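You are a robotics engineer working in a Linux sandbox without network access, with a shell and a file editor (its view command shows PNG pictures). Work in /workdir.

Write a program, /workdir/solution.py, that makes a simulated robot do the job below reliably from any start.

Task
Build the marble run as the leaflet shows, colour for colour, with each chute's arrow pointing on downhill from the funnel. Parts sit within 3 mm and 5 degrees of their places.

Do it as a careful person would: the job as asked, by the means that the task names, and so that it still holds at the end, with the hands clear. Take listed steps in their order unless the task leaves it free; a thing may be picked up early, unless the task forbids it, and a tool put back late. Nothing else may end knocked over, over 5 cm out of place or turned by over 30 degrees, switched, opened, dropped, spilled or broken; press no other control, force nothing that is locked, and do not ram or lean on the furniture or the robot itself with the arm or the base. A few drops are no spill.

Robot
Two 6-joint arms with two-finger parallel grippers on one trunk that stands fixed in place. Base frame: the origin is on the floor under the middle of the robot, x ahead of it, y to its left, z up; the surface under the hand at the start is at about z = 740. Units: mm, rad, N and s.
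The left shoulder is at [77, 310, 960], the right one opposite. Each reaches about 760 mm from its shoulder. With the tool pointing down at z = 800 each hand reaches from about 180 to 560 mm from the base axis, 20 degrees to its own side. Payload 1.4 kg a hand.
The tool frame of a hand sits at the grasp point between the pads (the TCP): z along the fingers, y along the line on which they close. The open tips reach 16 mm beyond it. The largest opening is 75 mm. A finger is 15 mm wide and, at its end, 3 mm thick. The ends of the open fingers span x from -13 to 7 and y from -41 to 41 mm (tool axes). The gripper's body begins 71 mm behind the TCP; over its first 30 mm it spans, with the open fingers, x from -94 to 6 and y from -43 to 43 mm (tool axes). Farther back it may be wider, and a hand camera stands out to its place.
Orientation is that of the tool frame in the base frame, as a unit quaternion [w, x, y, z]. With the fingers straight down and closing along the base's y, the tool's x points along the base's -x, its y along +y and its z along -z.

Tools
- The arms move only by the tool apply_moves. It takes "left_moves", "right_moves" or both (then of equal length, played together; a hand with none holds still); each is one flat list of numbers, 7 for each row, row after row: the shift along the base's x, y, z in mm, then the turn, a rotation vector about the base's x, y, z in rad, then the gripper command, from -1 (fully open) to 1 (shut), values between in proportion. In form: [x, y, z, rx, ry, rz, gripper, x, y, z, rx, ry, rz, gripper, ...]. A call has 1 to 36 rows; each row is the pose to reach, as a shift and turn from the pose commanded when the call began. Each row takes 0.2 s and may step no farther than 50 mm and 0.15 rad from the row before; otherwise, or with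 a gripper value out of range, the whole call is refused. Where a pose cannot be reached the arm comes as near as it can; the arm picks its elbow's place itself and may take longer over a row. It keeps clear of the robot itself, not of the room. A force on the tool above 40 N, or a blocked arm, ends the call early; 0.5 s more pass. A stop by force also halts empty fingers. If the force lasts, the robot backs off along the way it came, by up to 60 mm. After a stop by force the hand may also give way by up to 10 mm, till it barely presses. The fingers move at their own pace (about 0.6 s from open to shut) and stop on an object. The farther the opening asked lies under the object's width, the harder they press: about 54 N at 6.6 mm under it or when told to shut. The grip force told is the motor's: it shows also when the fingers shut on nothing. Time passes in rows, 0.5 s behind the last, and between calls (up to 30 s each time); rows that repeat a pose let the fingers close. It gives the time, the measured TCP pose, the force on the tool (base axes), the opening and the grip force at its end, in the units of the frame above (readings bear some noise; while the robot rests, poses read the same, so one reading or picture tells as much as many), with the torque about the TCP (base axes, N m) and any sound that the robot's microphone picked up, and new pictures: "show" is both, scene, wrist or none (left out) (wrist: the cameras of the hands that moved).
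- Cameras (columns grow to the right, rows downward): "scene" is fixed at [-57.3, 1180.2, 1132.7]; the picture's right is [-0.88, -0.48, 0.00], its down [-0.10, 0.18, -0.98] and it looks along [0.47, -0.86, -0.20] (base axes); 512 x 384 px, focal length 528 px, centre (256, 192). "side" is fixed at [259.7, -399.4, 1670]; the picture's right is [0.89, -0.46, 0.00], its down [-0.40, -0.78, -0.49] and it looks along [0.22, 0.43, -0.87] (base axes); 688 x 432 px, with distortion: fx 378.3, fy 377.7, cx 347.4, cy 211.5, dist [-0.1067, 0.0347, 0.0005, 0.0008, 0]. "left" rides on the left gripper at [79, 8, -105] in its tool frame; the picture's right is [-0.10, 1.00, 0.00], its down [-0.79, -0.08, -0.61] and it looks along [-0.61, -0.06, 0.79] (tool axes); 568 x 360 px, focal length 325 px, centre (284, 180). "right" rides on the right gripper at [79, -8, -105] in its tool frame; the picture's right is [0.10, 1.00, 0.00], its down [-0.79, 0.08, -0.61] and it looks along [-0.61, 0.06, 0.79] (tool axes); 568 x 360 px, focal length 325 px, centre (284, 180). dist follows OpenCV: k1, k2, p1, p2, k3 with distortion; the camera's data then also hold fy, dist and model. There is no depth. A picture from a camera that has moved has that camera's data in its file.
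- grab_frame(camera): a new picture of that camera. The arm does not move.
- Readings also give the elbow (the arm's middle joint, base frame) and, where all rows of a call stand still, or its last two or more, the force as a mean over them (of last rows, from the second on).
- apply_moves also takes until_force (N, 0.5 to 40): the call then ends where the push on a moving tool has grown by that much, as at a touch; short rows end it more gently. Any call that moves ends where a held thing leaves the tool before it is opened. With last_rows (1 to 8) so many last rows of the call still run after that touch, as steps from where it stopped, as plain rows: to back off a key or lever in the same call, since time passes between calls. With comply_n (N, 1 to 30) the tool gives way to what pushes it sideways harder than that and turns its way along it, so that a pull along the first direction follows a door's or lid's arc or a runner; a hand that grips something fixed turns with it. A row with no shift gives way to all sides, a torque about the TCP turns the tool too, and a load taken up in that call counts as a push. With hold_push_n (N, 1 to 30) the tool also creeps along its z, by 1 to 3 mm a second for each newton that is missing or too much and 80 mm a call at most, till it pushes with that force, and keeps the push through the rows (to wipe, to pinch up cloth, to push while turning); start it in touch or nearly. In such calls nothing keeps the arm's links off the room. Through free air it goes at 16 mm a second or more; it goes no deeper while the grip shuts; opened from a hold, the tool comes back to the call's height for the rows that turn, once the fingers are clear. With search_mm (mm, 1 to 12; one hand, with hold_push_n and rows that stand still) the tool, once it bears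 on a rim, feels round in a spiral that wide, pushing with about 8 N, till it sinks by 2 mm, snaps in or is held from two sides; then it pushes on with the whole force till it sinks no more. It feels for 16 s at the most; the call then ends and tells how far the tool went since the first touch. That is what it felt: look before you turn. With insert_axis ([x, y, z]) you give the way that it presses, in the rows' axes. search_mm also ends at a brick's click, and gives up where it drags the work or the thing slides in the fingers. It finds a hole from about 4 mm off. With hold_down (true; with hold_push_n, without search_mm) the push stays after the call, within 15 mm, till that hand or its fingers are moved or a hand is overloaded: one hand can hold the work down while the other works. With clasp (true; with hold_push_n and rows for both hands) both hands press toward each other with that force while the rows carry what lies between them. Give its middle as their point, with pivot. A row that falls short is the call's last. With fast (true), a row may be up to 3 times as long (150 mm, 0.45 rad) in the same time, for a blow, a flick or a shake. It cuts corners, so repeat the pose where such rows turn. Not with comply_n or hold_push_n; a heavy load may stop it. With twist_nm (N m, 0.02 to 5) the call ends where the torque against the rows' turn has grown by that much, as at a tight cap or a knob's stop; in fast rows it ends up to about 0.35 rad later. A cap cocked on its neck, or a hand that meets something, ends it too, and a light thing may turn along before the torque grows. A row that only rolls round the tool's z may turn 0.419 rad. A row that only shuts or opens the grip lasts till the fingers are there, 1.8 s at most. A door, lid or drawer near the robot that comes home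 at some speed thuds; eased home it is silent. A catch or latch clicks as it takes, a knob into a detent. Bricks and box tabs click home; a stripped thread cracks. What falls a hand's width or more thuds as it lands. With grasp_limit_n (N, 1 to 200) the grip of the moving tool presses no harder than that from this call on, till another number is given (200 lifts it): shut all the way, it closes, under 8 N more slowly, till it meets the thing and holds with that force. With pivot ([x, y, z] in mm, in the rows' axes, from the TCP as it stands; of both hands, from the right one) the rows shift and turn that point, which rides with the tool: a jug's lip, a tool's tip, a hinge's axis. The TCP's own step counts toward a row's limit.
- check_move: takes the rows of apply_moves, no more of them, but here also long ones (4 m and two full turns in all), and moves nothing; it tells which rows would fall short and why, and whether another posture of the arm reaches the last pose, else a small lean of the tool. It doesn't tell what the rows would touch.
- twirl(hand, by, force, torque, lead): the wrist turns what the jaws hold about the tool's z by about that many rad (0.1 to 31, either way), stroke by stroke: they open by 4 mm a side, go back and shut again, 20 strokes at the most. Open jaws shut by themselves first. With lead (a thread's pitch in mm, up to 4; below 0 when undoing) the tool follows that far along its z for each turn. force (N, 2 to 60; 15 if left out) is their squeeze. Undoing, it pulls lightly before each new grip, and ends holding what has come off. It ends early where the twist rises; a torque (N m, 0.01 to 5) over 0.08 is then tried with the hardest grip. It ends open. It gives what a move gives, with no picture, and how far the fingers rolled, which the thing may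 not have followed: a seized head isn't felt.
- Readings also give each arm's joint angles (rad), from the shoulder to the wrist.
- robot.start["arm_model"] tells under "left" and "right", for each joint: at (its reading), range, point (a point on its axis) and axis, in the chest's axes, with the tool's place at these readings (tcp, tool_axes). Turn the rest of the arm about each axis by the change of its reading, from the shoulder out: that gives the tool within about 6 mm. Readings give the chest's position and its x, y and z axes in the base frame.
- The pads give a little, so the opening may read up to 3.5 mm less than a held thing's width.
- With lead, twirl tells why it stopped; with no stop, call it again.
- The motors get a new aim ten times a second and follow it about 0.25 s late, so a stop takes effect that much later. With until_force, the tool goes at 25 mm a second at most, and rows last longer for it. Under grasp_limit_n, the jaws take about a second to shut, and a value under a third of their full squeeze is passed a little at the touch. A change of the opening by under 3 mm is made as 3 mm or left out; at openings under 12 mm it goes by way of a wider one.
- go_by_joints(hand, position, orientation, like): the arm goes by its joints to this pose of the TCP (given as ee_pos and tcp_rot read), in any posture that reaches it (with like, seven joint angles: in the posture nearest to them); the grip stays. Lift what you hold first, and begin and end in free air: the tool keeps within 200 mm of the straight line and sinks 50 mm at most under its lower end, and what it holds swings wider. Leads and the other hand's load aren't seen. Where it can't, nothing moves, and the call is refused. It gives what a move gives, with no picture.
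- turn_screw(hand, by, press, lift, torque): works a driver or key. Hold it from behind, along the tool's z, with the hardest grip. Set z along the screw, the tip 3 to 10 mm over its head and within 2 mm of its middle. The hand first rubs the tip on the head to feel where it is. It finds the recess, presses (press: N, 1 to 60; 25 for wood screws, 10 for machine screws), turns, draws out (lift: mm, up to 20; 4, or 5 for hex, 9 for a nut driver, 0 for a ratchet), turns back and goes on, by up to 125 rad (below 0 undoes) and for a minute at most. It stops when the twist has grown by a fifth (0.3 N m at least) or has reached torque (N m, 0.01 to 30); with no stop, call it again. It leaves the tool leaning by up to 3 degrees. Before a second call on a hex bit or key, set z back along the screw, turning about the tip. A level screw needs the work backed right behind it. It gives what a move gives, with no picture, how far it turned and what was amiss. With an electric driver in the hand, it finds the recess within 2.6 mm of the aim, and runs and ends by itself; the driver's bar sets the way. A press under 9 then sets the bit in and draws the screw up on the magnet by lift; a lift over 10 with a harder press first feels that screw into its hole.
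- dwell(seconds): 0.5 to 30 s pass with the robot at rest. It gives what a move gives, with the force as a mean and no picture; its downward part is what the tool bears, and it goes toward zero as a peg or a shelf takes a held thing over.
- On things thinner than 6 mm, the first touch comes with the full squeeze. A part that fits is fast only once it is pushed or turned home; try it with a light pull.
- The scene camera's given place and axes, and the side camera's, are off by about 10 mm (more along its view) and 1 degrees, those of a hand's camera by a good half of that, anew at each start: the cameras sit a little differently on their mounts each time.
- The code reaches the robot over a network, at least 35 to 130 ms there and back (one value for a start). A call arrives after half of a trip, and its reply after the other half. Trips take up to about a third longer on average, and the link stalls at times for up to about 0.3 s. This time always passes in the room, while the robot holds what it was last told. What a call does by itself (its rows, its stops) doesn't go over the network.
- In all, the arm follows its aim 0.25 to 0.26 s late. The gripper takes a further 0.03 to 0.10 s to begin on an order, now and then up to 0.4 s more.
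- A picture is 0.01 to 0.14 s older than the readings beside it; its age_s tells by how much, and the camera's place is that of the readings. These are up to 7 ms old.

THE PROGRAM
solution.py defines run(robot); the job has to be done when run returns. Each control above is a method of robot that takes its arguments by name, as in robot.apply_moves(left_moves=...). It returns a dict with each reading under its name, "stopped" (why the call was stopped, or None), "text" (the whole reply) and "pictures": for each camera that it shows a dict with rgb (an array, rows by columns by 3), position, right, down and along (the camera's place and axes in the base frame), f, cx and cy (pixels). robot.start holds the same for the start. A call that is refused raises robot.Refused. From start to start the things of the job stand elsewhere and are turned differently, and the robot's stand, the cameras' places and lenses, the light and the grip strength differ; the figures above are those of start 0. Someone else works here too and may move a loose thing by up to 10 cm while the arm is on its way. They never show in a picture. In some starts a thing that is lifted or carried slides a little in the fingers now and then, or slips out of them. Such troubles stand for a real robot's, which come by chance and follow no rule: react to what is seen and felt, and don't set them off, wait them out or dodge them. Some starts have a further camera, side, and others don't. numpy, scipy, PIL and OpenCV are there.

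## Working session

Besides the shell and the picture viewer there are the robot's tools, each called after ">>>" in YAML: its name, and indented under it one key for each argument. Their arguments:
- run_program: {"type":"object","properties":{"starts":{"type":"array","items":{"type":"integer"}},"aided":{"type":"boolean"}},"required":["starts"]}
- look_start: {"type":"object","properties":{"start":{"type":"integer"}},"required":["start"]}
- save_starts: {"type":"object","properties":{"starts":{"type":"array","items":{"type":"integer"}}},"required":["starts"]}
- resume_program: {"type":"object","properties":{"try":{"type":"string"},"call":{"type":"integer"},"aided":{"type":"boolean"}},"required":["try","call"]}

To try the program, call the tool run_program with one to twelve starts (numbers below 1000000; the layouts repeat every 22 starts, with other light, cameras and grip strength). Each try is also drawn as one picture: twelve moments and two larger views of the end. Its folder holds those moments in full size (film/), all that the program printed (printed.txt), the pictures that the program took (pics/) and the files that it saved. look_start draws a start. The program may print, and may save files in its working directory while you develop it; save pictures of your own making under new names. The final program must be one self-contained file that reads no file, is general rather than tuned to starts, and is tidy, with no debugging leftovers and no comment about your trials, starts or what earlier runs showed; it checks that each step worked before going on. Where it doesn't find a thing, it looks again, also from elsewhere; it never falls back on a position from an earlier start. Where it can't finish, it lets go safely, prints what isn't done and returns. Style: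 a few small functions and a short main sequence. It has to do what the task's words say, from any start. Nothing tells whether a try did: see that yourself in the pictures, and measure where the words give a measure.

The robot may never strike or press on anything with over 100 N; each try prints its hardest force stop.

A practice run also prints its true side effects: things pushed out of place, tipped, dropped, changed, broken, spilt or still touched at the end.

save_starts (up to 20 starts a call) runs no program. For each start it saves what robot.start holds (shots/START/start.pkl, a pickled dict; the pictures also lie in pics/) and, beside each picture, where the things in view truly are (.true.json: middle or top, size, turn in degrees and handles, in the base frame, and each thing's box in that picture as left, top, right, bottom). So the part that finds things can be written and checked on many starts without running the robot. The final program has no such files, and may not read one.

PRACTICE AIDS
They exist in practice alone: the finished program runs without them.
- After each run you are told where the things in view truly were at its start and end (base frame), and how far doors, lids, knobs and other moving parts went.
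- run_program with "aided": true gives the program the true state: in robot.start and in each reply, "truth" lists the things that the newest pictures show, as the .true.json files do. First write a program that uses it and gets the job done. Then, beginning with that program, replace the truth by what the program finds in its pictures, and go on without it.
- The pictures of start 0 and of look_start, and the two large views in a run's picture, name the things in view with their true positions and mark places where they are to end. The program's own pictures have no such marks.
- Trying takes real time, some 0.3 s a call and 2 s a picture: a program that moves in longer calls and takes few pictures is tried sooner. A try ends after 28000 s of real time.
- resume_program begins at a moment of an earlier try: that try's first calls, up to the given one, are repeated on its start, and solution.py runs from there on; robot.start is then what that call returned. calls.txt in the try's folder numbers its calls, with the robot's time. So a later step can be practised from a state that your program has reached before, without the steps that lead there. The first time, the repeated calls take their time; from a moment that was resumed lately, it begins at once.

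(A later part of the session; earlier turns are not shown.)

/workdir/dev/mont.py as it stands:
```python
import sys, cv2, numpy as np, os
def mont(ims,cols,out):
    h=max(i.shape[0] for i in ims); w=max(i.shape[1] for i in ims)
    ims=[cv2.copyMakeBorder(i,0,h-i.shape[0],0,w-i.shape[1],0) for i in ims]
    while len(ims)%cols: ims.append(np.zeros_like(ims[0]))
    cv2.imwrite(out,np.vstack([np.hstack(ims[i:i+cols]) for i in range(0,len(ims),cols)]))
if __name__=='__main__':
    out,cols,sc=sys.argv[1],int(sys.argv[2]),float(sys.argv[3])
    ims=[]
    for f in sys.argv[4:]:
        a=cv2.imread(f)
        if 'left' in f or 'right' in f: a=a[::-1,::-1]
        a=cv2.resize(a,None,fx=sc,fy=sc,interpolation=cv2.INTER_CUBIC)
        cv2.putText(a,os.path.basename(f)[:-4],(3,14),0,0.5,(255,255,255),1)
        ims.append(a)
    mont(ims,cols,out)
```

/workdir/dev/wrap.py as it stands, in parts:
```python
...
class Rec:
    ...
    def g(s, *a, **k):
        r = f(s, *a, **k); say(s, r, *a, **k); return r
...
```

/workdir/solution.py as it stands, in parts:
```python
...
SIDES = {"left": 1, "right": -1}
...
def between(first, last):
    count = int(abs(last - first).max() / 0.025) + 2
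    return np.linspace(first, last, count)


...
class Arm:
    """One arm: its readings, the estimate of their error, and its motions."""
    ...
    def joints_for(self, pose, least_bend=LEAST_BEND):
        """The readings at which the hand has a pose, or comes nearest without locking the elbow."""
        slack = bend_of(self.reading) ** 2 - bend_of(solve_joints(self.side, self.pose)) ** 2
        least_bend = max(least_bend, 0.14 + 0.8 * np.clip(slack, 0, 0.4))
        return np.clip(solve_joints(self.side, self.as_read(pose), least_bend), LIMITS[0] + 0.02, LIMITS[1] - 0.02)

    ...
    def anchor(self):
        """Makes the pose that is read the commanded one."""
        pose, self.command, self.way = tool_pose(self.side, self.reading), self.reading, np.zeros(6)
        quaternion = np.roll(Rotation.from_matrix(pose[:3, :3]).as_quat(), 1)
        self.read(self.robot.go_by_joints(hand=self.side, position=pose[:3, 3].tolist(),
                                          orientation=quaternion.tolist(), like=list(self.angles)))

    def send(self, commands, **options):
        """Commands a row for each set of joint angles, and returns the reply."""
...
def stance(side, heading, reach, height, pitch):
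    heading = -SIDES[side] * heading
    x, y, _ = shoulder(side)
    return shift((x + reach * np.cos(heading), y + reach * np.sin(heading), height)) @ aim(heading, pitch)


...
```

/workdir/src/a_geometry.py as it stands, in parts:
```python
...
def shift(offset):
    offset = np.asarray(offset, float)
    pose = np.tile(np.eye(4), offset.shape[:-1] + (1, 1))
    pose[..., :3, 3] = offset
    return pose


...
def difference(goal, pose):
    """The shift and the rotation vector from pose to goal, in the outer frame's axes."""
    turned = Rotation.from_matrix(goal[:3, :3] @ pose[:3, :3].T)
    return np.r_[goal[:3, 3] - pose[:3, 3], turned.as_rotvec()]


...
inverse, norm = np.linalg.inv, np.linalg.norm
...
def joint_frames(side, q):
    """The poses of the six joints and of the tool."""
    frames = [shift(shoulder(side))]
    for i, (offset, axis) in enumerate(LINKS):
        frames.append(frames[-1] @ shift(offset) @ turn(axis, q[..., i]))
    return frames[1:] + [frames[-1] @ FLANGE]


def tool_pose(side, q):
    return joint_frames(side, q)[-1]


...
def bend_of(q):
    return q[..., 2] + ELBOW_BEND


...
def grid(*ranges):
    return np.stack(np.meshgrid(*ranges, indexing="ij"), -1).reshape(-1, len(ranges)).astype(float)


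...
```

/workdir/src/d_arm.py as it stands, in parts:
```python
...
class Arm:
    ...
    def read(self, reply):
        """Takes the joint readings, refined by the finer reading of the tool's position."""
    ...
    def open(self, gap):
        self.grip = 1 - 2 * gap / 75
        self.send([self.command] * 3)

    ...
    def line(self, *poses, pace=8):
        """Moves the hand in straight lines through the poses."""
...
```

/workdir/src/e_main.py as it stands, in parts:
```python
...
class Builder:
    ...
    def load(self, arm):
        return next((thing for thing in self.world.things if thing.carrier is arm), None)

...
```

View /workdir/start0/pics/000_side.png

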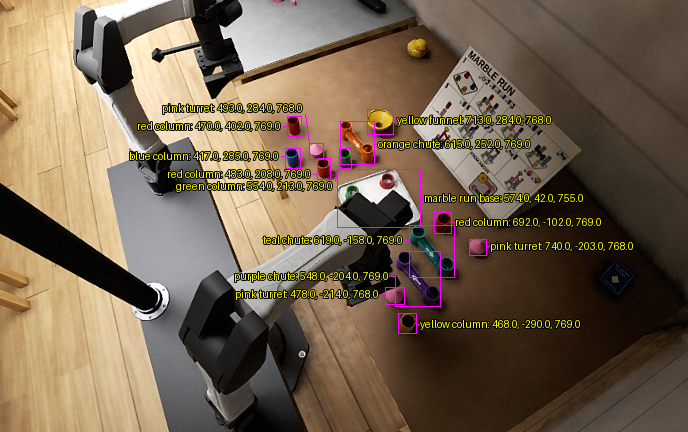

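```bash
cd /workdir && cat > dev/tr.py <<'E'
"""tr.py run name socket calls...: true place of a part against a socket of the base."""
import sys,pickle,numpy as np
np.set_printoptions(precision=1,suppress=True,linewidth=200)
L=pickle.load(open(sys.argv[1]+'/log.pkl','rb')); name=sys.argv[2]; S={"red": (-55, 55), "blue": (55, 55), "yellow": (55, -55), "green": (-55, -55)}[sys.argv[3]]
for c in range(int(sys.argv[4]),int(sys.argv[5])):
    n,k,o=L[c]
    if not o.get('pictures'): continue
    T=o.get('truth',[]); b=[t for t in T if 'base' in t['name']]
    if not b: print(c,'no base'); continue
    b=b[0]; y=np.radians(b['yaw']); R=np.array([[np.cos(y),-np.sin(y)],[np.sin(y),np.cos(y)]]); s=np.r_[b['centre'][:2]+R@S,740+49]
    u=min([t for t in T if t['name']==name],key=lambda t:np.linalg.norm(t['centre']-s),default=None)
    print(c,'base',b['centre'],b['yaw'],u and (np.array(u['centre'])-s,u['tilt']),o['left_wrist_force'],o['right_wrist_force'])
print(u)
E
python dev/tr.py runs/015_start3 "blue column" blue 152 192; python dev/mont.py tmp/m.jpg 3 0.8 runs/015_start3/v0{50,52,53,55,56,62}.jpg
```

```text
152 base [571.0, 51.0, 755.0] -91.0 (array([-126.,  -80.,  -20.]), 0) [0.0, -0.5, -3.3] [3.7, -1.0, 1.3]
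154 base [571.0, 51.0, 755.0] -91.0 (array([-1., 11., 32.]), 1) [0.8, 0.0, 2.4] [2.6, -1.1, 0.3]
156 base [571.0, 51.0, 755.0] -91.0 (array([ 1.,  3., 15.]), 0) [-6.3, 4.1, 1.0] [2.7, -1.4, 0.1]
158 base [571.0, 51.0, 755.0] -91.0 (array([-0., -0., 15.]), 0) [-5.6, 3.7, 1.1] [1.9, -0.7, 1.1]
160 base [572.0, 50.0, 755.0] -91.0 (array([ 1., -1.,  9.]), 1) [0.8, -0.1, 3.7] [2.4, -0.3, 0.5]
162 base [572.0, 50.0, 755.0] -91.0 (array([-0.,  1., 11.]), 0) [-1.4, 1.0, -2.0] [2.4, -1.1, 0.2]
164 base [572.0, 50.0, 755.0] -91.0 (array([-0., -0., 13.]), 0) [-1.4, 1.5, -2.5] [2.1, -0.6, 0.9]
166 base [573.0, 50.0, 755.0] -91.0 (array([ 3., -1., 10.]), 1) [-2.0, 1.2, 4.4] [2.3, -1.3, 0.4]
168 base [573.0, 50.0, 755.0] -91.0 (array([-1., -0.,  9.]), 0) [-0.3, -0.4, -2.9] [2.0, -0.7, 0.8]
170 base [573.0, 50.0, 755.0] -91.0 (array([-2., -0., 16.]), 1) [0.5, 0.4, -3.0] [2.4, -0.9, -0.1]
172 base [573.0, 50.0, 755.0] -91.0 (array([ 2., -2., 18.]), 1) [-4.7, 3.6, 0.6] [2.0, -0.4, 1.2]
174 base [573.0, 50.0, 755.0] -91.0 (array([-2.,  1., 10.]), 1) [-5.6, 2.9, 0.2] [2.1, -0.7, -0.5]
176 base [573.0, 50.0, 755.0] -91.0 (array([-2., -0., 11.]), 1) [0.9, 0.9, -2.7] [1.9, -1.3, 0.3]
178 base [573.0, 50.0, 755.0] -91.0 (array([ 3., -3., 10.]), 1) [-1.3, 1.1, 4.1] [2.1, -0.8, 0.9]
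180 base [573.0, 50.0, 755.0] -91.0 (array([-1., -1.,  9.]), 0) [7.3, -4.2, -3.5] [1.8, -0.2, 0.1]
182 base [573.0, 50.0, 755.0] -91.0 (array([-1.,  1., 11.]), 1) [4.2, -2.1, -3.5] [2.2, -0.3, 0.5]
184 base [573.0, 50.0, 755.0] -91.0 (array([-0.,  1., 16.]), 0) [5.2, -2.9, -2.1] [1.4, -0.3, -0.1]
186 base [573.0, 50.0, 755.0] -91.0 (array([-0.,  1., 14.]), 0) [-1.4, 0.1, 2.8] [1.2, -0.8, 0.4]
188 base [573.0, 50.0, 755.0] -91.0 (array([-1.,  1.,  9.]), 0) [-2.6, 0.7, 1.2] [1.3, -1.1, 0.7]
190 base [573.0, 49.0, 755.0] -91.0 (array([1., 1., 8.]), 0) [0.2, 0.4, 3.7] [1.4, -0.2, 0.2]
{'name': 'blue column', 'centre': [628.0, -6.0, 797.0], 'size': [35.0, 35.0, 58.0], 'yaw': -132.0, 'tilt': 0, 'foot_top_z': [768.0, 826.0]}
```

View /workdir/tmp/m.jpg

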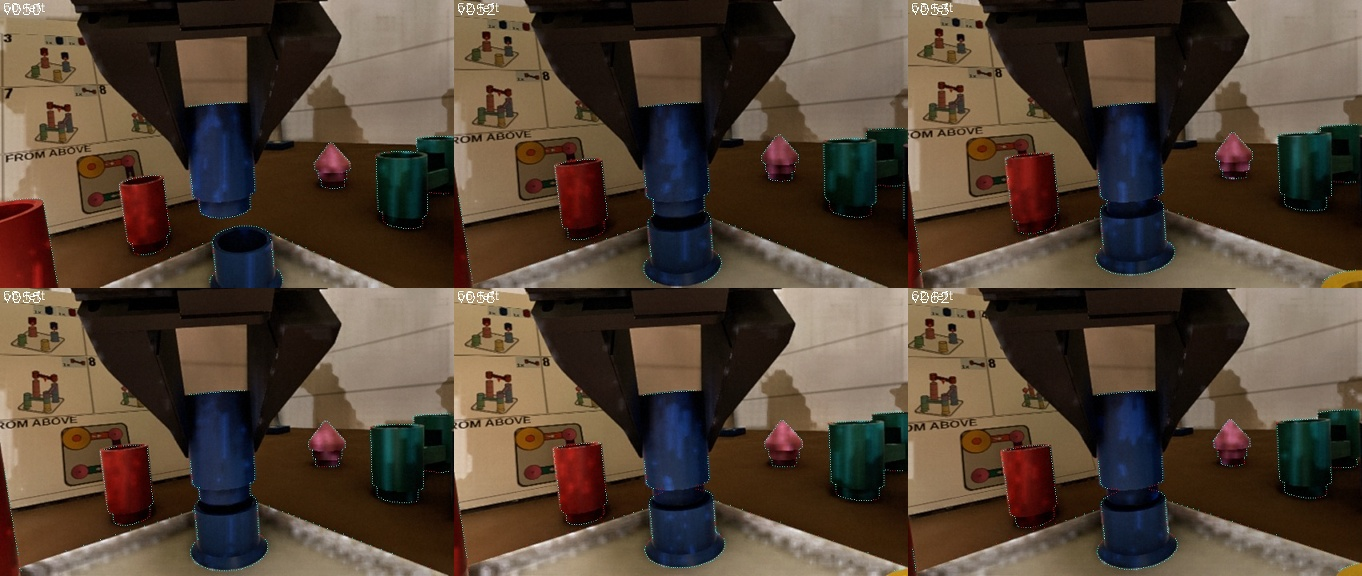

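```bash
cd /workdir && cat > dev/g1.py <<'E'
import pickle,glob,numpy as np,sys
import matplotlib; matplotlib.use('Agg'); import matplotlib.pyplot as plt
runs=sys.argv[1:]
fig,ax=plt.subplots(len(runs),6,figsize=(18,3*len(runs)),squeeze=False)
for i,r in enumerate(runs):
    C=pickle.load(open(r+'/ctl.pkl','rb'))
    for j in range(6):
        for side,col in (('left','b'),('right','r')):
            d=np.array([(c['q'][j]-c['q0'][j],c['c'][j]-c['q'][j]) for c in C if c['side']==side])*1000
            if len(d): ax[i,j].plot(np.arcsinh(d[:,0]/5),d[:,1],col+'.',ms=3)
        ax[i,j].set_ylim(-45,45) if j in(1,2) else ax[i,j].set_ylim(-22,22); ax[i,j].grid(); ax[i,j].set_title('%s J%d'%(r[5:],j+1),fontsize=8)
        t=np.array([-100,-20,-5,0,5,20,100]); ax[i,j].set_xticks(np.arcsinh(t/5)); ax[i,j].set_xticklabels(t,fontsize=7)
plt.tight_layout(); plt.savefig('tmp/g.png',dpi=80)
E
python dev/g1.py runs/015_start0 runs/015_start1 runs/015_start3; ls dev/*.py | wc -l; head -c 1500 dev/f4.py
```

```text
45
import sys; sys.path.insert(0,'dev')
from vis0 import *
from scipy.optimize import least_squares
from mont import mont
np.set_printoptions(precision=2,suppress=True,linewidth=200)
def tool(o,h):
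    q=o[h+'_tcp_rot']; return np.array(o[h+'_ee_pos']),Rot.from_quat([*q[1:],q[0]]).as_matrix()
def nominal(h):
    s=1 if h=='left' else -1
    R=Rot.from_matrix(np.c_[[-.1*s,.995,0],[-.787,-.08*s,-.611],[-.608,-.0615*s,.791]]).as_matrix()
    return np.array([79,7.8*s,-104.7]),R
# chain: far inner edge -> tip -> near outer edge
F0=np.array([[-48,2,-35],[-4,0,14],[4.5,0,14],[4.5,1.4,14],[5,6.7,-15],[5,23.5,-53]],float)
def pts(F,gap,s,n=(24,3,2,10,18)):
    P=[];T=[]
    for i,k in enumerate(n):
        if gap<20 and i<2: continue
        f=(np.arange(k)+.5)/k
        P.append(F[i]+f[:,None]*(F[i+1]-F[i])); T.append(np.tile(F[i+1]-F[i],(k,1)))
    P=np.vstack(P)+[0,gap/2,0]; T=np.vstack(T)
    return P*[1,s,1],T*[1,s,1]
def proj(X,p,R):
    Y=(X-p)@R; return np.array([283.5,179.5])+324.8*Y[:,:2]/Y[:,2:]
def grad(rgb):
    a=cv2.GaussianBlur(np.sqrt(rgb.astype(np.float32)/255),(0,0),1.0)
    return cv2.Sobel(a,-1,1,0)/8,cv2.Sobel(a,-1,0,1)/8
def model(F,gap,p,R):
    X,T=map(np.vstack,zip(pts(F,gap,1),pts(F,gap,-1)))
    u=proj(X,p,R); t=proj(X+.01*T,p,R)-u; t/=np.linalg.norm(t,axis=1)[:,None]
    return X,u,np.c_[t[:,1],-t[:,0]]
def strength(g,u,n,t):
    return np.linalg.norm(sample(g[0],u,n,t)*n[:,0,None,None]+sample(g[1],u,n,t)*n[:,1,None,None],axis=2)
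def coarse(F,shots,p,R):
   Traceback (most recent call last):
  File "/workdir/dev/g1.py", line 2, in <module>
    import matplotlib; matplotlib.use('Agg'); import matplotlib.pyplot as plt
    ^^^^^^^^^^^^^^^^^
ModuleNotFoundError: No module named 'matplotlib'
```

View /workdir/tmp/g.png

```text
The path /workdir/tmp/g.png does not exist. Please provide a valid path.
```

```bash
cd /workdir && cat > dev/plot.py <<'E'
import cv2,numpy as np
COL=[(200,0,0),(0,0,220),(0,150,0),(160,0,160),(0,140,200),(90,90,90)]
def panel(series,title='',xl=None,yl=None,w=300,h=230,line=False,xt=None):
    im=np.full((h,w,3),255,np.uint8); S=[np.asarray(s,float).reshape(-1,2) for s in series]; A=np.vstack(S)
    if not len(A): return im
    xl=xl or (A[:,0].min()-1e-9,A[:,0].max()+1e-9); yl=yl or (A[:,1].min()-1e-9,A[:,1].max()+1e-9)
    P=lambda x,y:(int(28+(x-xl[0])/(xl[1]-xl[0])*(w-34)),int(h-14-(y-yl[0])/(yl[1]-yl[0])*(h-28)))
    def ticks(l):
        s=10**np.floor(np.log10((l[1]-l[0])/3)); s*=[1,2,2,5,5,5,5,5,5,5][int((l[1]-l[0])/3/s)-1]; return np.arange(np.ceil(l[0]/s)*s,l[1],s)
    for y in ticks(yl): cv2.line(im,P(xl[0],y),P(xl[1],y),(215,)*3); cv2.putText(im,'%g'%round(y,6),(0,P(xl[0],y)[1]+3),0,.32,(0,0,0))
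    for x,t in xt or [(x,round(x,6)) for x in ticks(xl)]: cv2.line(im,P(x,yl[0]),P(x,yl[1]),(215,)*3); cv2.putText(im,'%g'%t,(P(x,0)[0]-8,h-3),0,.32,(0,0,0))
    for s,c in zip(S,COL*5):
        for i,p in enumerate(s):
            cv2.circle(im,P(*p),1 if line else 2,c,-1)
            if line and i: cv2.line(im,P(*s[i-1]),P(*p),c)
    cv2.putText(im,title,(30,11),0,.4,(0,0,0)); return im
def save(rows,name='tmp/g.png'): cv2.imwrite(name,np.vstack([np.hstack(r) for r in rows]))
E
cat > dev/g1.py <<'E'
import pickle,glob,numpy as np,sys
from plot import *
rows=[]
for r in sys.argv[1:]:
    C=pickle.load(open(r+'/ctl.pkl','rb')); row=[]
    for j in range(6):
        S=[np.array([(np.arcsinh((c['q'][j]-c['q0'][j])*200),1000*(c['c'][j]-c['q'][j])) for c in C if c['side']==side]) for side in('left','right')]
        row.append(panel(S,'%s J%d'%(r[5:],j+1),(-4,4),(-45,45) if j in(1,2) else (-22,22),260,250,xt=[(np.arcsinh(t/5),t) for t in(-100,-20,-5,0,5,20,100)]))
    rows.append(row)
save(rows)
E
python dev/g1.py runs/015_start0 runs/015_start1 runs/015_start3
```

```text
(no output)
```

View /workdir/tmp/g.png

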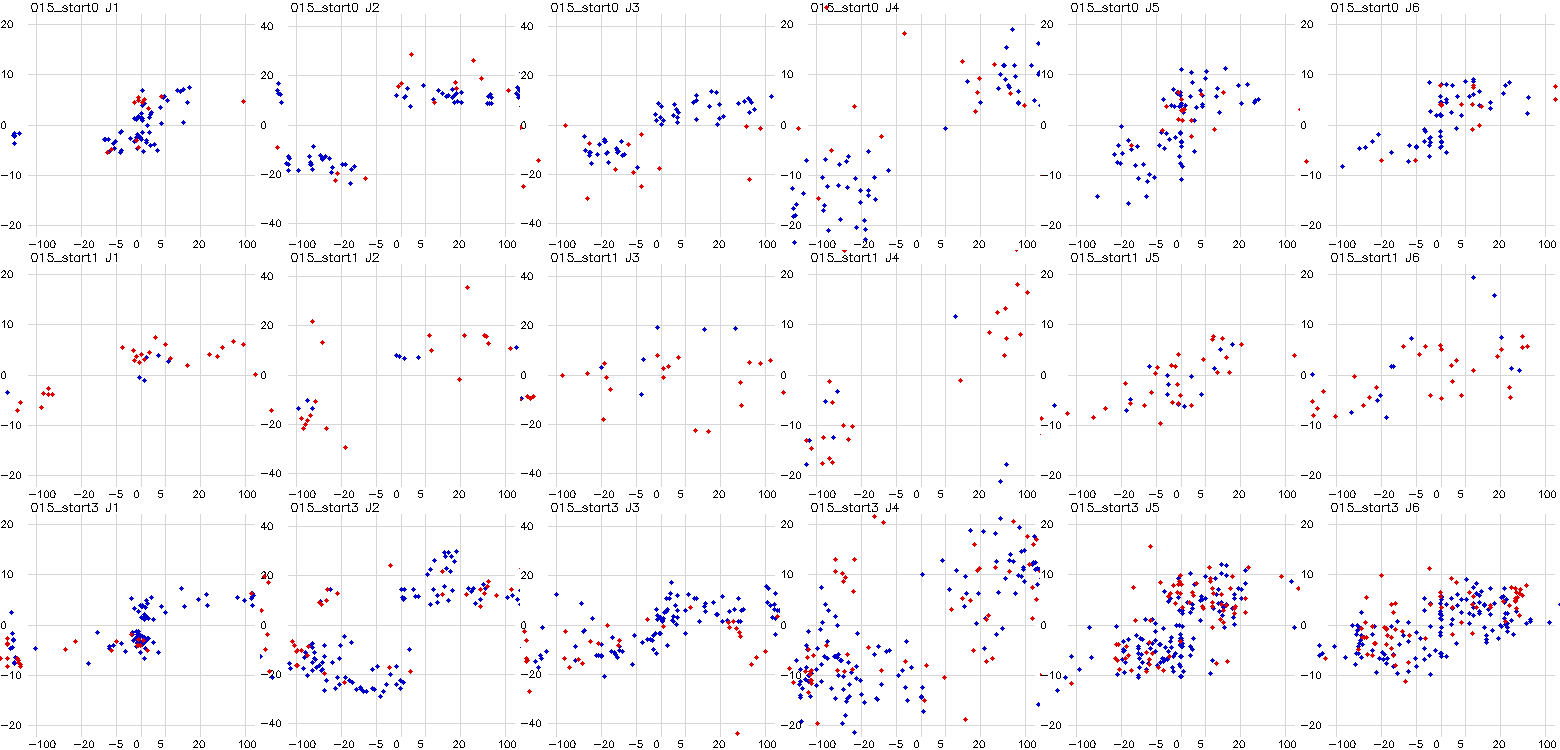

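```bash
cd /workdir && cat > dev/x1.py <<'E'

import pickle
def run(robot):
    out=[]
    for side in SIDES:
        a=Arm(robot,side); a.anchor(); a.open(0)
        goal=stance(side,0.3,560,880,0.8); a.run(between(a.reading,a.joints_for(goal)),20)
        sg=np.array([1,1,-1,-1,1,1])
        plan=[(2,1)]*14+[(-2,1)]*38+[(2,1)]*34+[(-6,1)]*14+[(6,1)]*14+[(-12,1)]*8+[(12,1)]*8+[(-24,4)]*4+[(24,4)]*4+[(0,1)]*2
        if side=='right': plan=[(4,1),(0,3)]*5+[(-4,1),(0,3)]*18+[(40,2),(0,3),(-40,2),(0,3),(60,2),(-60,2),(60,10),(-60,10),(60,20),(-60,20)]
        for d,n in plan:
            a.send(a.command+sg*d/1000*np.arange(1,n+1)[:,None]/n)
            out.append((side,d,n,a.command,a.reading))
    pickle.dump(out,open('x1.pkl','wb'))
E
cat src/*.py dev/x1.py > solution.py
```

```text
(no output)
```

>>> run_program:
  starts: [3,0]
  aided: true

```text
start 3: the program ran to its end; ended at 213 s after 203 calls; force stops 0; side effects: none; picture: runs/016_start3/film.png
truly, at the start (base frame, mm): marble run base middle [571.0, 51.0, 755.0], turned -91.0 degrees; red column middle [484.0, 225.0, 769.0], turned -100.0 degrees; red column middle [723.0, 21.0, 769.0], turned -65.0 degrees; red column middle [539.0, 400.0, 769.0], turned -111.0 degrees; blue column middle [499.0, -85.0, 769.0], turned -78.0 degrees; blue column middle [476.0, 289.0, 769.0], turned -106.0 degrees; yellow column middle [515.0, -310.0, 769.0], turned -68.0 degrees; green column middle [544.0, 223.0, 769.0], turned -101.0 degrees; orange chute middle [612.0, 307.0, 769.0], turned -99.0 degrees; purple chute middle [534.0, -196.0, 769.0], turned 84.0 degrees; teal chute middle [600.0, -210.0, 769.0], turned -87.0 degrees; yellow funnel middle [723.0, 270.0, 768.0],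 turned -76.0 degrees; pink turret middle [406.0, -162.0, 768.0], turned -94.0 degrees; pink turret middle [540.0, 290.0, 768.0], turned -90.0 degrees; pink turret middle [701.0, -218.0, 768.0], turned -92.0 degrees
truly, at the end (base frame, mm): marble run base middle [571.0, 51.0, 755.0], turned -91.0 degrees; red column middle [484.0, 225.0, 769.0], turned -100.0 degrees; red column middle [723.0, 21.0, 769.0], turned -65.0 degrees; red column middle [539.0, 400.0, 769.0], turned -111.0 degrees; blue column middle [499.0, -85.0, 769.0], turned -78.0 degrees; blue column middle [476.0, 289.0, 769.0], turned -106.0 degrees; yellow column middle [515.0, -310.0, 769.0], turned -68.0 degrees; green column middle [544.0, 223.0, 769.0], turned -101.0 degrees; orange chute middle [612.0, 307.0, 769.0], turned -99.0 degrees; purple chute middle [534.0, -196.0, 769.0], turned 84.0 degrees; teal chute middle [600.0, -210.0, 769.0], turned -87.0 degrees; yellow funnel middle [723.0, 270.0, 768.0], turned -76.0 degrees; pink turret middle [406.0, -162.0, 768.0], turned -94.0 degrees; pink turret middle [540.0, 290.0, 768.0], turned -90.0 degrees; pink turret middle [701.0, -218.0, 768.0], turned -92.0 degrees; leaflet middle [915.0, 112.0, 873.0], turned -99.0 degrees

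start 0: the program ran to its end; ended at 192 s after 202 calls; force stops 0; side effects: none; picture: runs/016_start0/film.png
truly, at the start (base frame, mm): marble run base middle [574.0, 42.0, 755.0], turned -95.0 degrees; red column middle [483.0, 208.0, 769.0], turned -56.0 degrees; red column middle [692.0, -102.0, 769.0], turned -77.0 degrees; red column middle [470.0, 402.0, 769.0], turned -125.0 degrees; blue column middle [470.0, -121.0, 769.0], turned -103.0 degrees; blue column middle [417.0, 285.0, 769.0], turned -98.0 degrees; yellow column middle [468.0, -290.0, 769.0], turned -98.0 degrees; green column middle [554.0, 213.0, 769.0], turned -90.0 degrees; orange chute middle [615.0, 252.0, 769.0], turned -82.0 degrees; purple chute middle [548.0, -204.0, 769.0], turned 96.0 degrees; teal chute middle [619.0, -158.0, 769.0], turned -82.0 degrees; yellow funnel middle [713.0, 284.0, 768.0], turned -110.0 degrees; pink turret middle [478.0, -214.0, 768.0], turned -77.0 degrees; pink turret middle [493.0, 284.0, 768.0], turned -65.0 degrees; pink turret middle [740.0, -203.0, 768.0], turned -61.0 degrees
truly, at the end (base frame, mm): marble run base middle [574.0, 42.0, 755.0], turned -95.0 degrees; red column middle [483.0, 208.0, 769.0], turned -56.0 degrees; red column middle [692.0, -102.0, 769.0], turned -77.0 degrees; red column middle [470.0, 402.0, 769.0], turned -125.0 degrees; blue column middle [470.0, -121.0, 769.0], turned -103.0 degrees; blue column middle [417.0, 285.0, 769.0], turned -98.0 degrees; yellow column middle [468.0, -290.0, 769.0], turned -98.0 degrees; green column middle [554.0, 213.0, 769.0], turned -90.0 degrees; orange chute middle [615.0, 252.0, 769.0], turned -82.0 degrees; purple chute middle [548.0, -204.0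, 769.0], turned 96.0 degrees; teal chute middle [619.0, -158.0, 769.0], turned -82.0 degrees; yellow funnel middle [713.0, 284.0, 768.0], turned -110.0 degrees; pink turret middle [478.0, -214.0, 768.0], turned -77.0 degrees; pink turret middle [493.0, 284.0, 768.0], turned -65.0 degrees; pink turret middle [740.0, -203.0, 768.0], turned -61.0 degrees; leaflet middle [923.0, 37.0, 873.0], turned -88.0 degrees
```

```bash
cd /workdir && cat > dev/g2.py <<'E'
import pickle,numpy as np,sys
from plot import *
rows=[]
for r in sys.argv[1:]:
  O=pickle.load(open(r+'/x1.pkl','rb'))
  for side in ('left','right'):
    o=[e for e in O if e[0]==side]; C=np.array([e[3] for e in o]); Q=np.array([e[4] for e in o]); row=[]
    for j in range(6):
        i=np.arange(len(C)); row.append(panel([np.c_[i,1000*(C-Q)[:,j]]],'%s %s J%d lag'%(r[5:],side,j+1),None,None,540 if side=='left' else 540,170,True))
    rows+= [row[:3],row[3:]]
save(rows)
E
python dev/g2.py runs/016_start3 runs/016_start0
```

```text
(no output)
```

View /workdir/tmp/g.png

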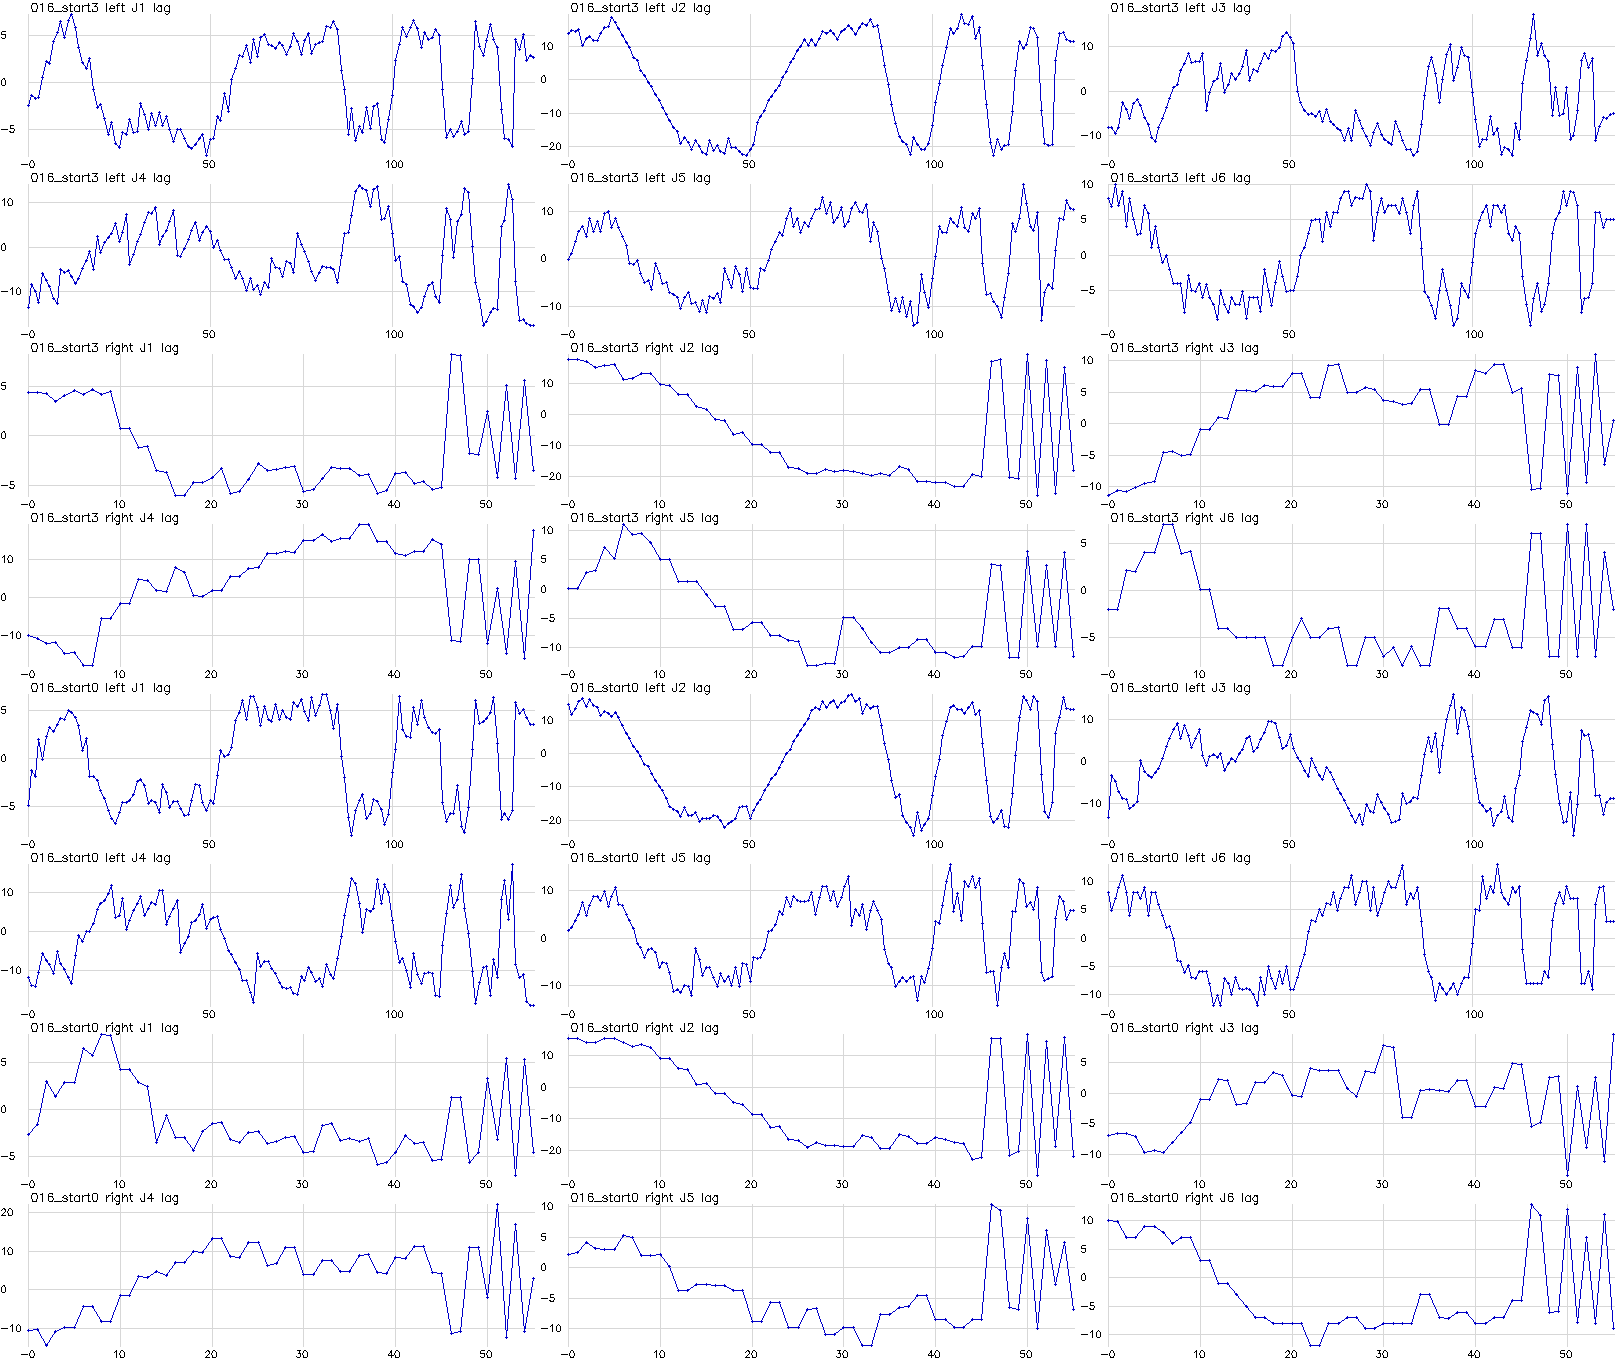

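```bash
cd /workdir && cat > dev/g3.py <<'E'
import sys,glob,pickle; 
for f in sorted(glob.glob('src/*.py')): exec(compile(open(f).read(),f,'exec'))
np.set_printoptions(precision=2,suppress=True,linewidth=200)
L=pickle.load(open('runs/015_start3/log.pkl','rb'))
print([k for k in L[70][2]]); print(L[70][2]['text']); print({k:v for k,v in L[70][2]['pictures']['left'].items() if k!='rgb'})
for c in list(range(150,175)):
    o=L[c][2]; side='left'; s=1
    q=(np.delete(o[side+'_joint angles'],2)-np.pi/2*np.array([0,0,1,1,1,0]))*(-s,1,1,1,s,s); T=tool_pose(side,q)
    Q=o[side+'_tcp_rot']; R=shift(o[side+'_ee_pos']); R[:3,:3]=Rotation.from_quat(np.roll(Q,-1)).as_matrix()
    d=difference(R,T); print(c,np.round(1000*q),d[:3],1000*d[3:],o['right_joint angles'])
E
python dev/g3.py
```

```text
['stopped', 'text', 'time', 'left_ee_pos', 'left_tcp_rot', 'left_wrist_force', 'left_mean force', 'left_ft_torque', 'left_finger_gap', 'left_grasp_force', 'left_joint angles', 'left_elbow', 'right_ee_pos', 'right_tcp_rot', 'right_wrist_force', 'right_mean force', 'right_ft_torque', 'right_finger_gap', 'right_grasp_force', 'right_joint angles', 'right_elbow', "left joints allow a turn about the tool's z of", 'chest position', 'chest axes', 'truth', 'pictures']
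time: 168.6
left_ee_pos: [478.8, 214.3, 836.3]
left_tcp_rot: [0.358, -0.062, 0.931, 0.024]
left_wrist_force: [0.2, -0.1, 2.4]
left_mean force: [0.29, -0.7, 1.61]
left_ft_torque: [-0.01, 0.04, -0.01]
left_finger_gap: 54.0
left_grasp_force: 0.0
left_joint angles: [0.274, 0.358, 0.0, 2.145, -0.054, 1.838, 0.309]
left_elbow: [168.0, 269.1, 1207.0]
right_ee_pos: [293.3, -428.9, 993.9]
right_tcp_rot: [0.02, 0.263, 0.965, -0.001]
right_wrist_force: [3.3, -1.0, 1.3]
right_mean force: [3.31, -0.84, 1.28]
right_ft_torque: [-0.01, 0.06, -0.03]
right_finger_gap: 0.0
right_grasp_force: 39.4
right_joint angles: [-0.515, 0.11, 0.0, 1.648, 1.344, 1.562, 0.017]
right_elbow: [103.2, -323.9, 1221.9]
left joints allow a turn about the tool's z of: [2.443, -1.745]
chest position: [-0.2, 0.1, 960.0]
chest axes: [[1.0, 0.0, 0.0], [0.0, 1.0, 0.0], [0.0, 0.0, 1.0]]
{'position': array([350.2, 205.6, 861.1]), 'right': array([-0.06,  1.  ,  0.07]), 'down': array([ 0.18, -0.05,  0.98]), 'along': array([ 0.98,  0.07, -0.18]), 'f': 324.8, 'cx': 284.0, 'cy': 180.0, 'age_s': 0.098}
150 [   -7.   447.   886. -2225.   -53.   -68.] [-0.18  0.34  0.09] [1.08 1.03 0.91] [-0.511, 0.108, 0.0, 1.651, 1.349, 1.564, 0.026]
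151 [   -5.   379.   872. -2145.   -49.   -68.] [-0.31 -0.03  0.13] [ 1.23  1.09 -0.66] [-0.513, 0.108, 0.0, 1.651, 1.349, 1.564, 0.024]
152 [   -5.   379.   872. -2145.   -49.   -68.] [-0.21 -0.03  0.13] [ 1.23  1.09 -0.66] [-0.513, 0.108, 0.0, 1.651, 1.349, 1.564, 0.024]
153 [ -490.   960.  -388. -1463.   -33.   -65.] [-0.13  0.23  0.19] [-1.27  0.19 -0.52] [-0.513, 0.106, 0.0, 1.653, 1.349, 1.564, 0.024]
154 [ -490.   960.  -388. -1461.   -33.   -65.] [0.1  0.06 0.11] [ 0.03 -0.35  0.11] [-0.513, 0.106, 0.0, 1.653, 1.349, 1.564, 0.024]
155 [ -496.  1009.  -409. -1496.   -40.   -51.] [-0.52 -0.29 -0.29] [ 0.31  0.05 -0.73] [-0.513, 0.106, 0.0, 1.653, 1.349, 1.564, 0.024]
156 [ -496.  1009.  -409. -1496.   -40.   -51.] [-0.52 -0.39 -0.19] [ 0.31  0.05 -0.73] [-0.513, 0.106, 0.0, 1.653, 1.349, 1.564, 0.024]
157 [ -499.  1009.  -409. -1498.   -51.   -49.] [ 0.35  0.42 -0.15] [-0.31 -0.56  0.63] [-0.513, 0.106, 0.0, 1.653, 1.349, 1.564, 0.024]
158 [ -499.  1009.  -409. -1498.   -51.   -49.] [ 0.35  0.32 -0.25] [-0.31 -0.56  0.63] [-0.513, 0.106, 0.0, 1.653, 1.349, 1.564, 0.024]
159 [ -499.  1023.  -391. -1545.   -54.   -47.] [ 0.43 -0.25  0.56] [ 0.03 -0.22  0.88] [-0.513, 0.106, 0.0, 1.653, 1.349, 1.564, 0.024]
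160 [ -499.  1023.  -391. -1545.   -54.   -47.] [ 0.33 -0.15  0.46] [ 0.03 -0.22  0.88] [-0.513, 0.106, 0.0, 1.653, 1.349, 1.564, 0.024]
161 [ -497.  1018.  -410. -1505.   -46.   -45.] [-0.31 -0.69  0.73] [ 0.31 -1.07 -0.4 ] [-0.513, 0.106, 0.0, 1.653, 1.349, 1.564, 0.024]
162 [ -499.  1018.  -410. -1505.   -46.   -45.] [0.31 0.33 0.43] [ 0.31 -1.07  1.6 ] [-0.513, 0.106, 0.0, 1.653, 1.349, 1.564, 0.024]
163 [ -497.  1018.  -421. -1494.   -46.   -45.] [-0.47 -0.53  0.54] [ 0.31 -1.07 -0.4 ] [-0.513, 0.106, 0.0, 1.653, 1.349, 1.564, 0.024]
164 [ -497.  1018.  -421. -1494.   -46.   -45.] [-0.37 -0.53  0.64] [ 0.31 -1.07 -0.4 ] [-0.513, 0.106, 0.0, 1.653, 1.349, 1.564, 0.024]
165 [ -499.  1033.  -419. -1527.   -42.   -45.] [-0.21 -0.23 -0.15] [-0.14  0.04 -2.25] [-0.513, 0.106, 0.0, 1.653, 1.349, 1.564, 0.024]
166 [ -497.  1033.  -419. -1527.   -44.   -45.] [-0.37 -0.57 -0.25] [ 0.08 -0.31 -0.94] [-0.513, 0.106, 0.0, 1.653, 1.349, 1.564, 0.024]
167 [ -499.  1028.  -428. -1491.   -49.   -45.] [ 0.1   0.23 -0.05] [ 0.77 -1.18 -0.57] [-0.513, 0.106, 0.0, 1.653, 1.349, 1.564, 0.024]
168 [ -499.  1028.  -428. -1491.   -49.   -45.] [0.2  0.13 0.15] [ 0.77 -1.18 -0.57] [-0.513, 0.106, 0.0, 1.653, 1.347, 1.564, 0.024]
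169 [ -499.  1014.  -431. -1473.   -53.   -52.] [ 0.23 -0.27  0.11] [ 0.15 -1.9   1.23] [-0.513, 0.106, 0.0, 1.653, 1.347, 1.564, 0.024]
170 [ -499.  1014.  -431. -1472.   -53.   -52.] [0.39 0.15 0.47] [-0.72 -0.77 -1.56] [-0.513, 0.106, 0.0, 1.653, 1.347, 1.564, 0.024]
171 [ -499.  1019.  -431. -1496.   -53.   -65.] [-0.22  0.17 -0.38] [ 0.75 -0.31  0.84] [-0.513, 0.106, 0.0, 1.653, 1.347, 1.564, 0.024]
172 [ -499.  1019.  -431. -1496.   -53.   -65.] [-0.22  0.07 -0.38] [ 0.75 -0.31  0.84] [-0.513, 0.105, 0.0, 1.653, 1.347, 1.564, 0.024]
173 [ -499.  1028.  -433. -1477.   -53.   -70.] [-0.08 -0.21  0.26] [-1.5  -0.71 -1.71] [-0.513, 0.105, 0.0, 1.653, 1.347, 1.564, 0.024]
174 [ -499.  1028.  -433. -1477.   -53.   -70.] [-0.08 -0.21  0.26] [-1.5  -0.71 -1.71] [-0.513, 0.105, 0.0, 1.653, 1.347, 1.564, 0.024]
```

```bash
cd /workdir && cat > dev/g4.py <<'E'
import sys,glob,pickle; sys.path.insert(0,'dev')
for f in sorted(glob.glob('src/*.py')): exec(compile(open(f).read(),f,'exec'))
from plot import *
np.set_printoptions(precision=1,suppress=True,linewidth=200)
C=[dict(c,run=i) for i,r in enumerate(sys.argv[1:]) for c in pickle.load(open(r+'/ctl.pkl','rb'))]
rows=[[],[]]
for j in range(6):
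    S=[[],[],[],[]]
    for c in C:
        path=np.vstack([c['q0'],c['path']])[:,j]; w=c['way'][j]
        run=0
        for d in np.diff(path)[::-1]:
            if d*w<-4e-4: break
            run+=d*w
        if run<0.012 or bend_of(c['q'])<.3: continue
        fr=joint_frames(c['side'],c['q']); tip=fr[5][:3,3]*.6+fr[6][:3,3]*.4; lever=norm((tip-fr[min(j,3) if j else 1][:3,3])[:2])
        if j>=3: lever=np.degrees(np.arccos(-fr[6][2,2]))
        S[int(w>0)+2*(run<.05)].append((lever,1000*(c['c'][j]-c['q'][j])))
    rows[j//3].append(panel(S,'J%d'%(j+1),None,(-35,35) if j in(1,2,3) else (-15,15),500,380))
    for k in (0,1):
        A=np.array(S[k]+S[k+2]); p=np.polyfit(*A.T,1)
        for _ in range(4): r=A[:,1]-np.polyval(p,A[:,0]); ok=abs(r)<2.5*1.48*np.median(abs(r)); p=np.polyfit(*A[ok].T,1)
        print(j+1,k,len(A),'slope %.4f off %.1f median %.1f sd %.1f'%(*p,np.median(A[:,1]),r[ok].std()))
save(rows)
E
python dev/g4.py runs/014_start0 runs/015_start0 runs/015_start1 runs/015_start3
```

```text
1 0 96 slope 0.0062 off -7.6 median -5.2 sd 2.1
1 1 98 slope -0.0015 off 5.6 median 5.3 sd 2.0
2 0 162 slope -0.0398 off -1.2 median -15.8 sd 2.8
2 1 175 slope 0.0242 off 3.2 median 13.5 sd 3.8
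3 0 129 slope -0.0226 off -4.1 median -10.9 sd 6.6
3 1 154 slope -0.0056 off 8.0 median 6.3 sd 4.9
4 0 206 slope -0.1094 off -7.5 median -11.1 sd 4.8
4 1 155 slope 0.0115 off 10.5 median 10.9 sd 4.8
5 0 56 slope -0.0824 off -4.6 median -6.9 sd 3.0
5 1 51 slope 0.0350 off 6.5 median 7.2 sd 2.7
6 0 85 slope -0.0633 off -3.2 median -5.1 sd 2.7
6 1 89 slope 0.0337 off 3.8 median 5.1 sd 3.2
```

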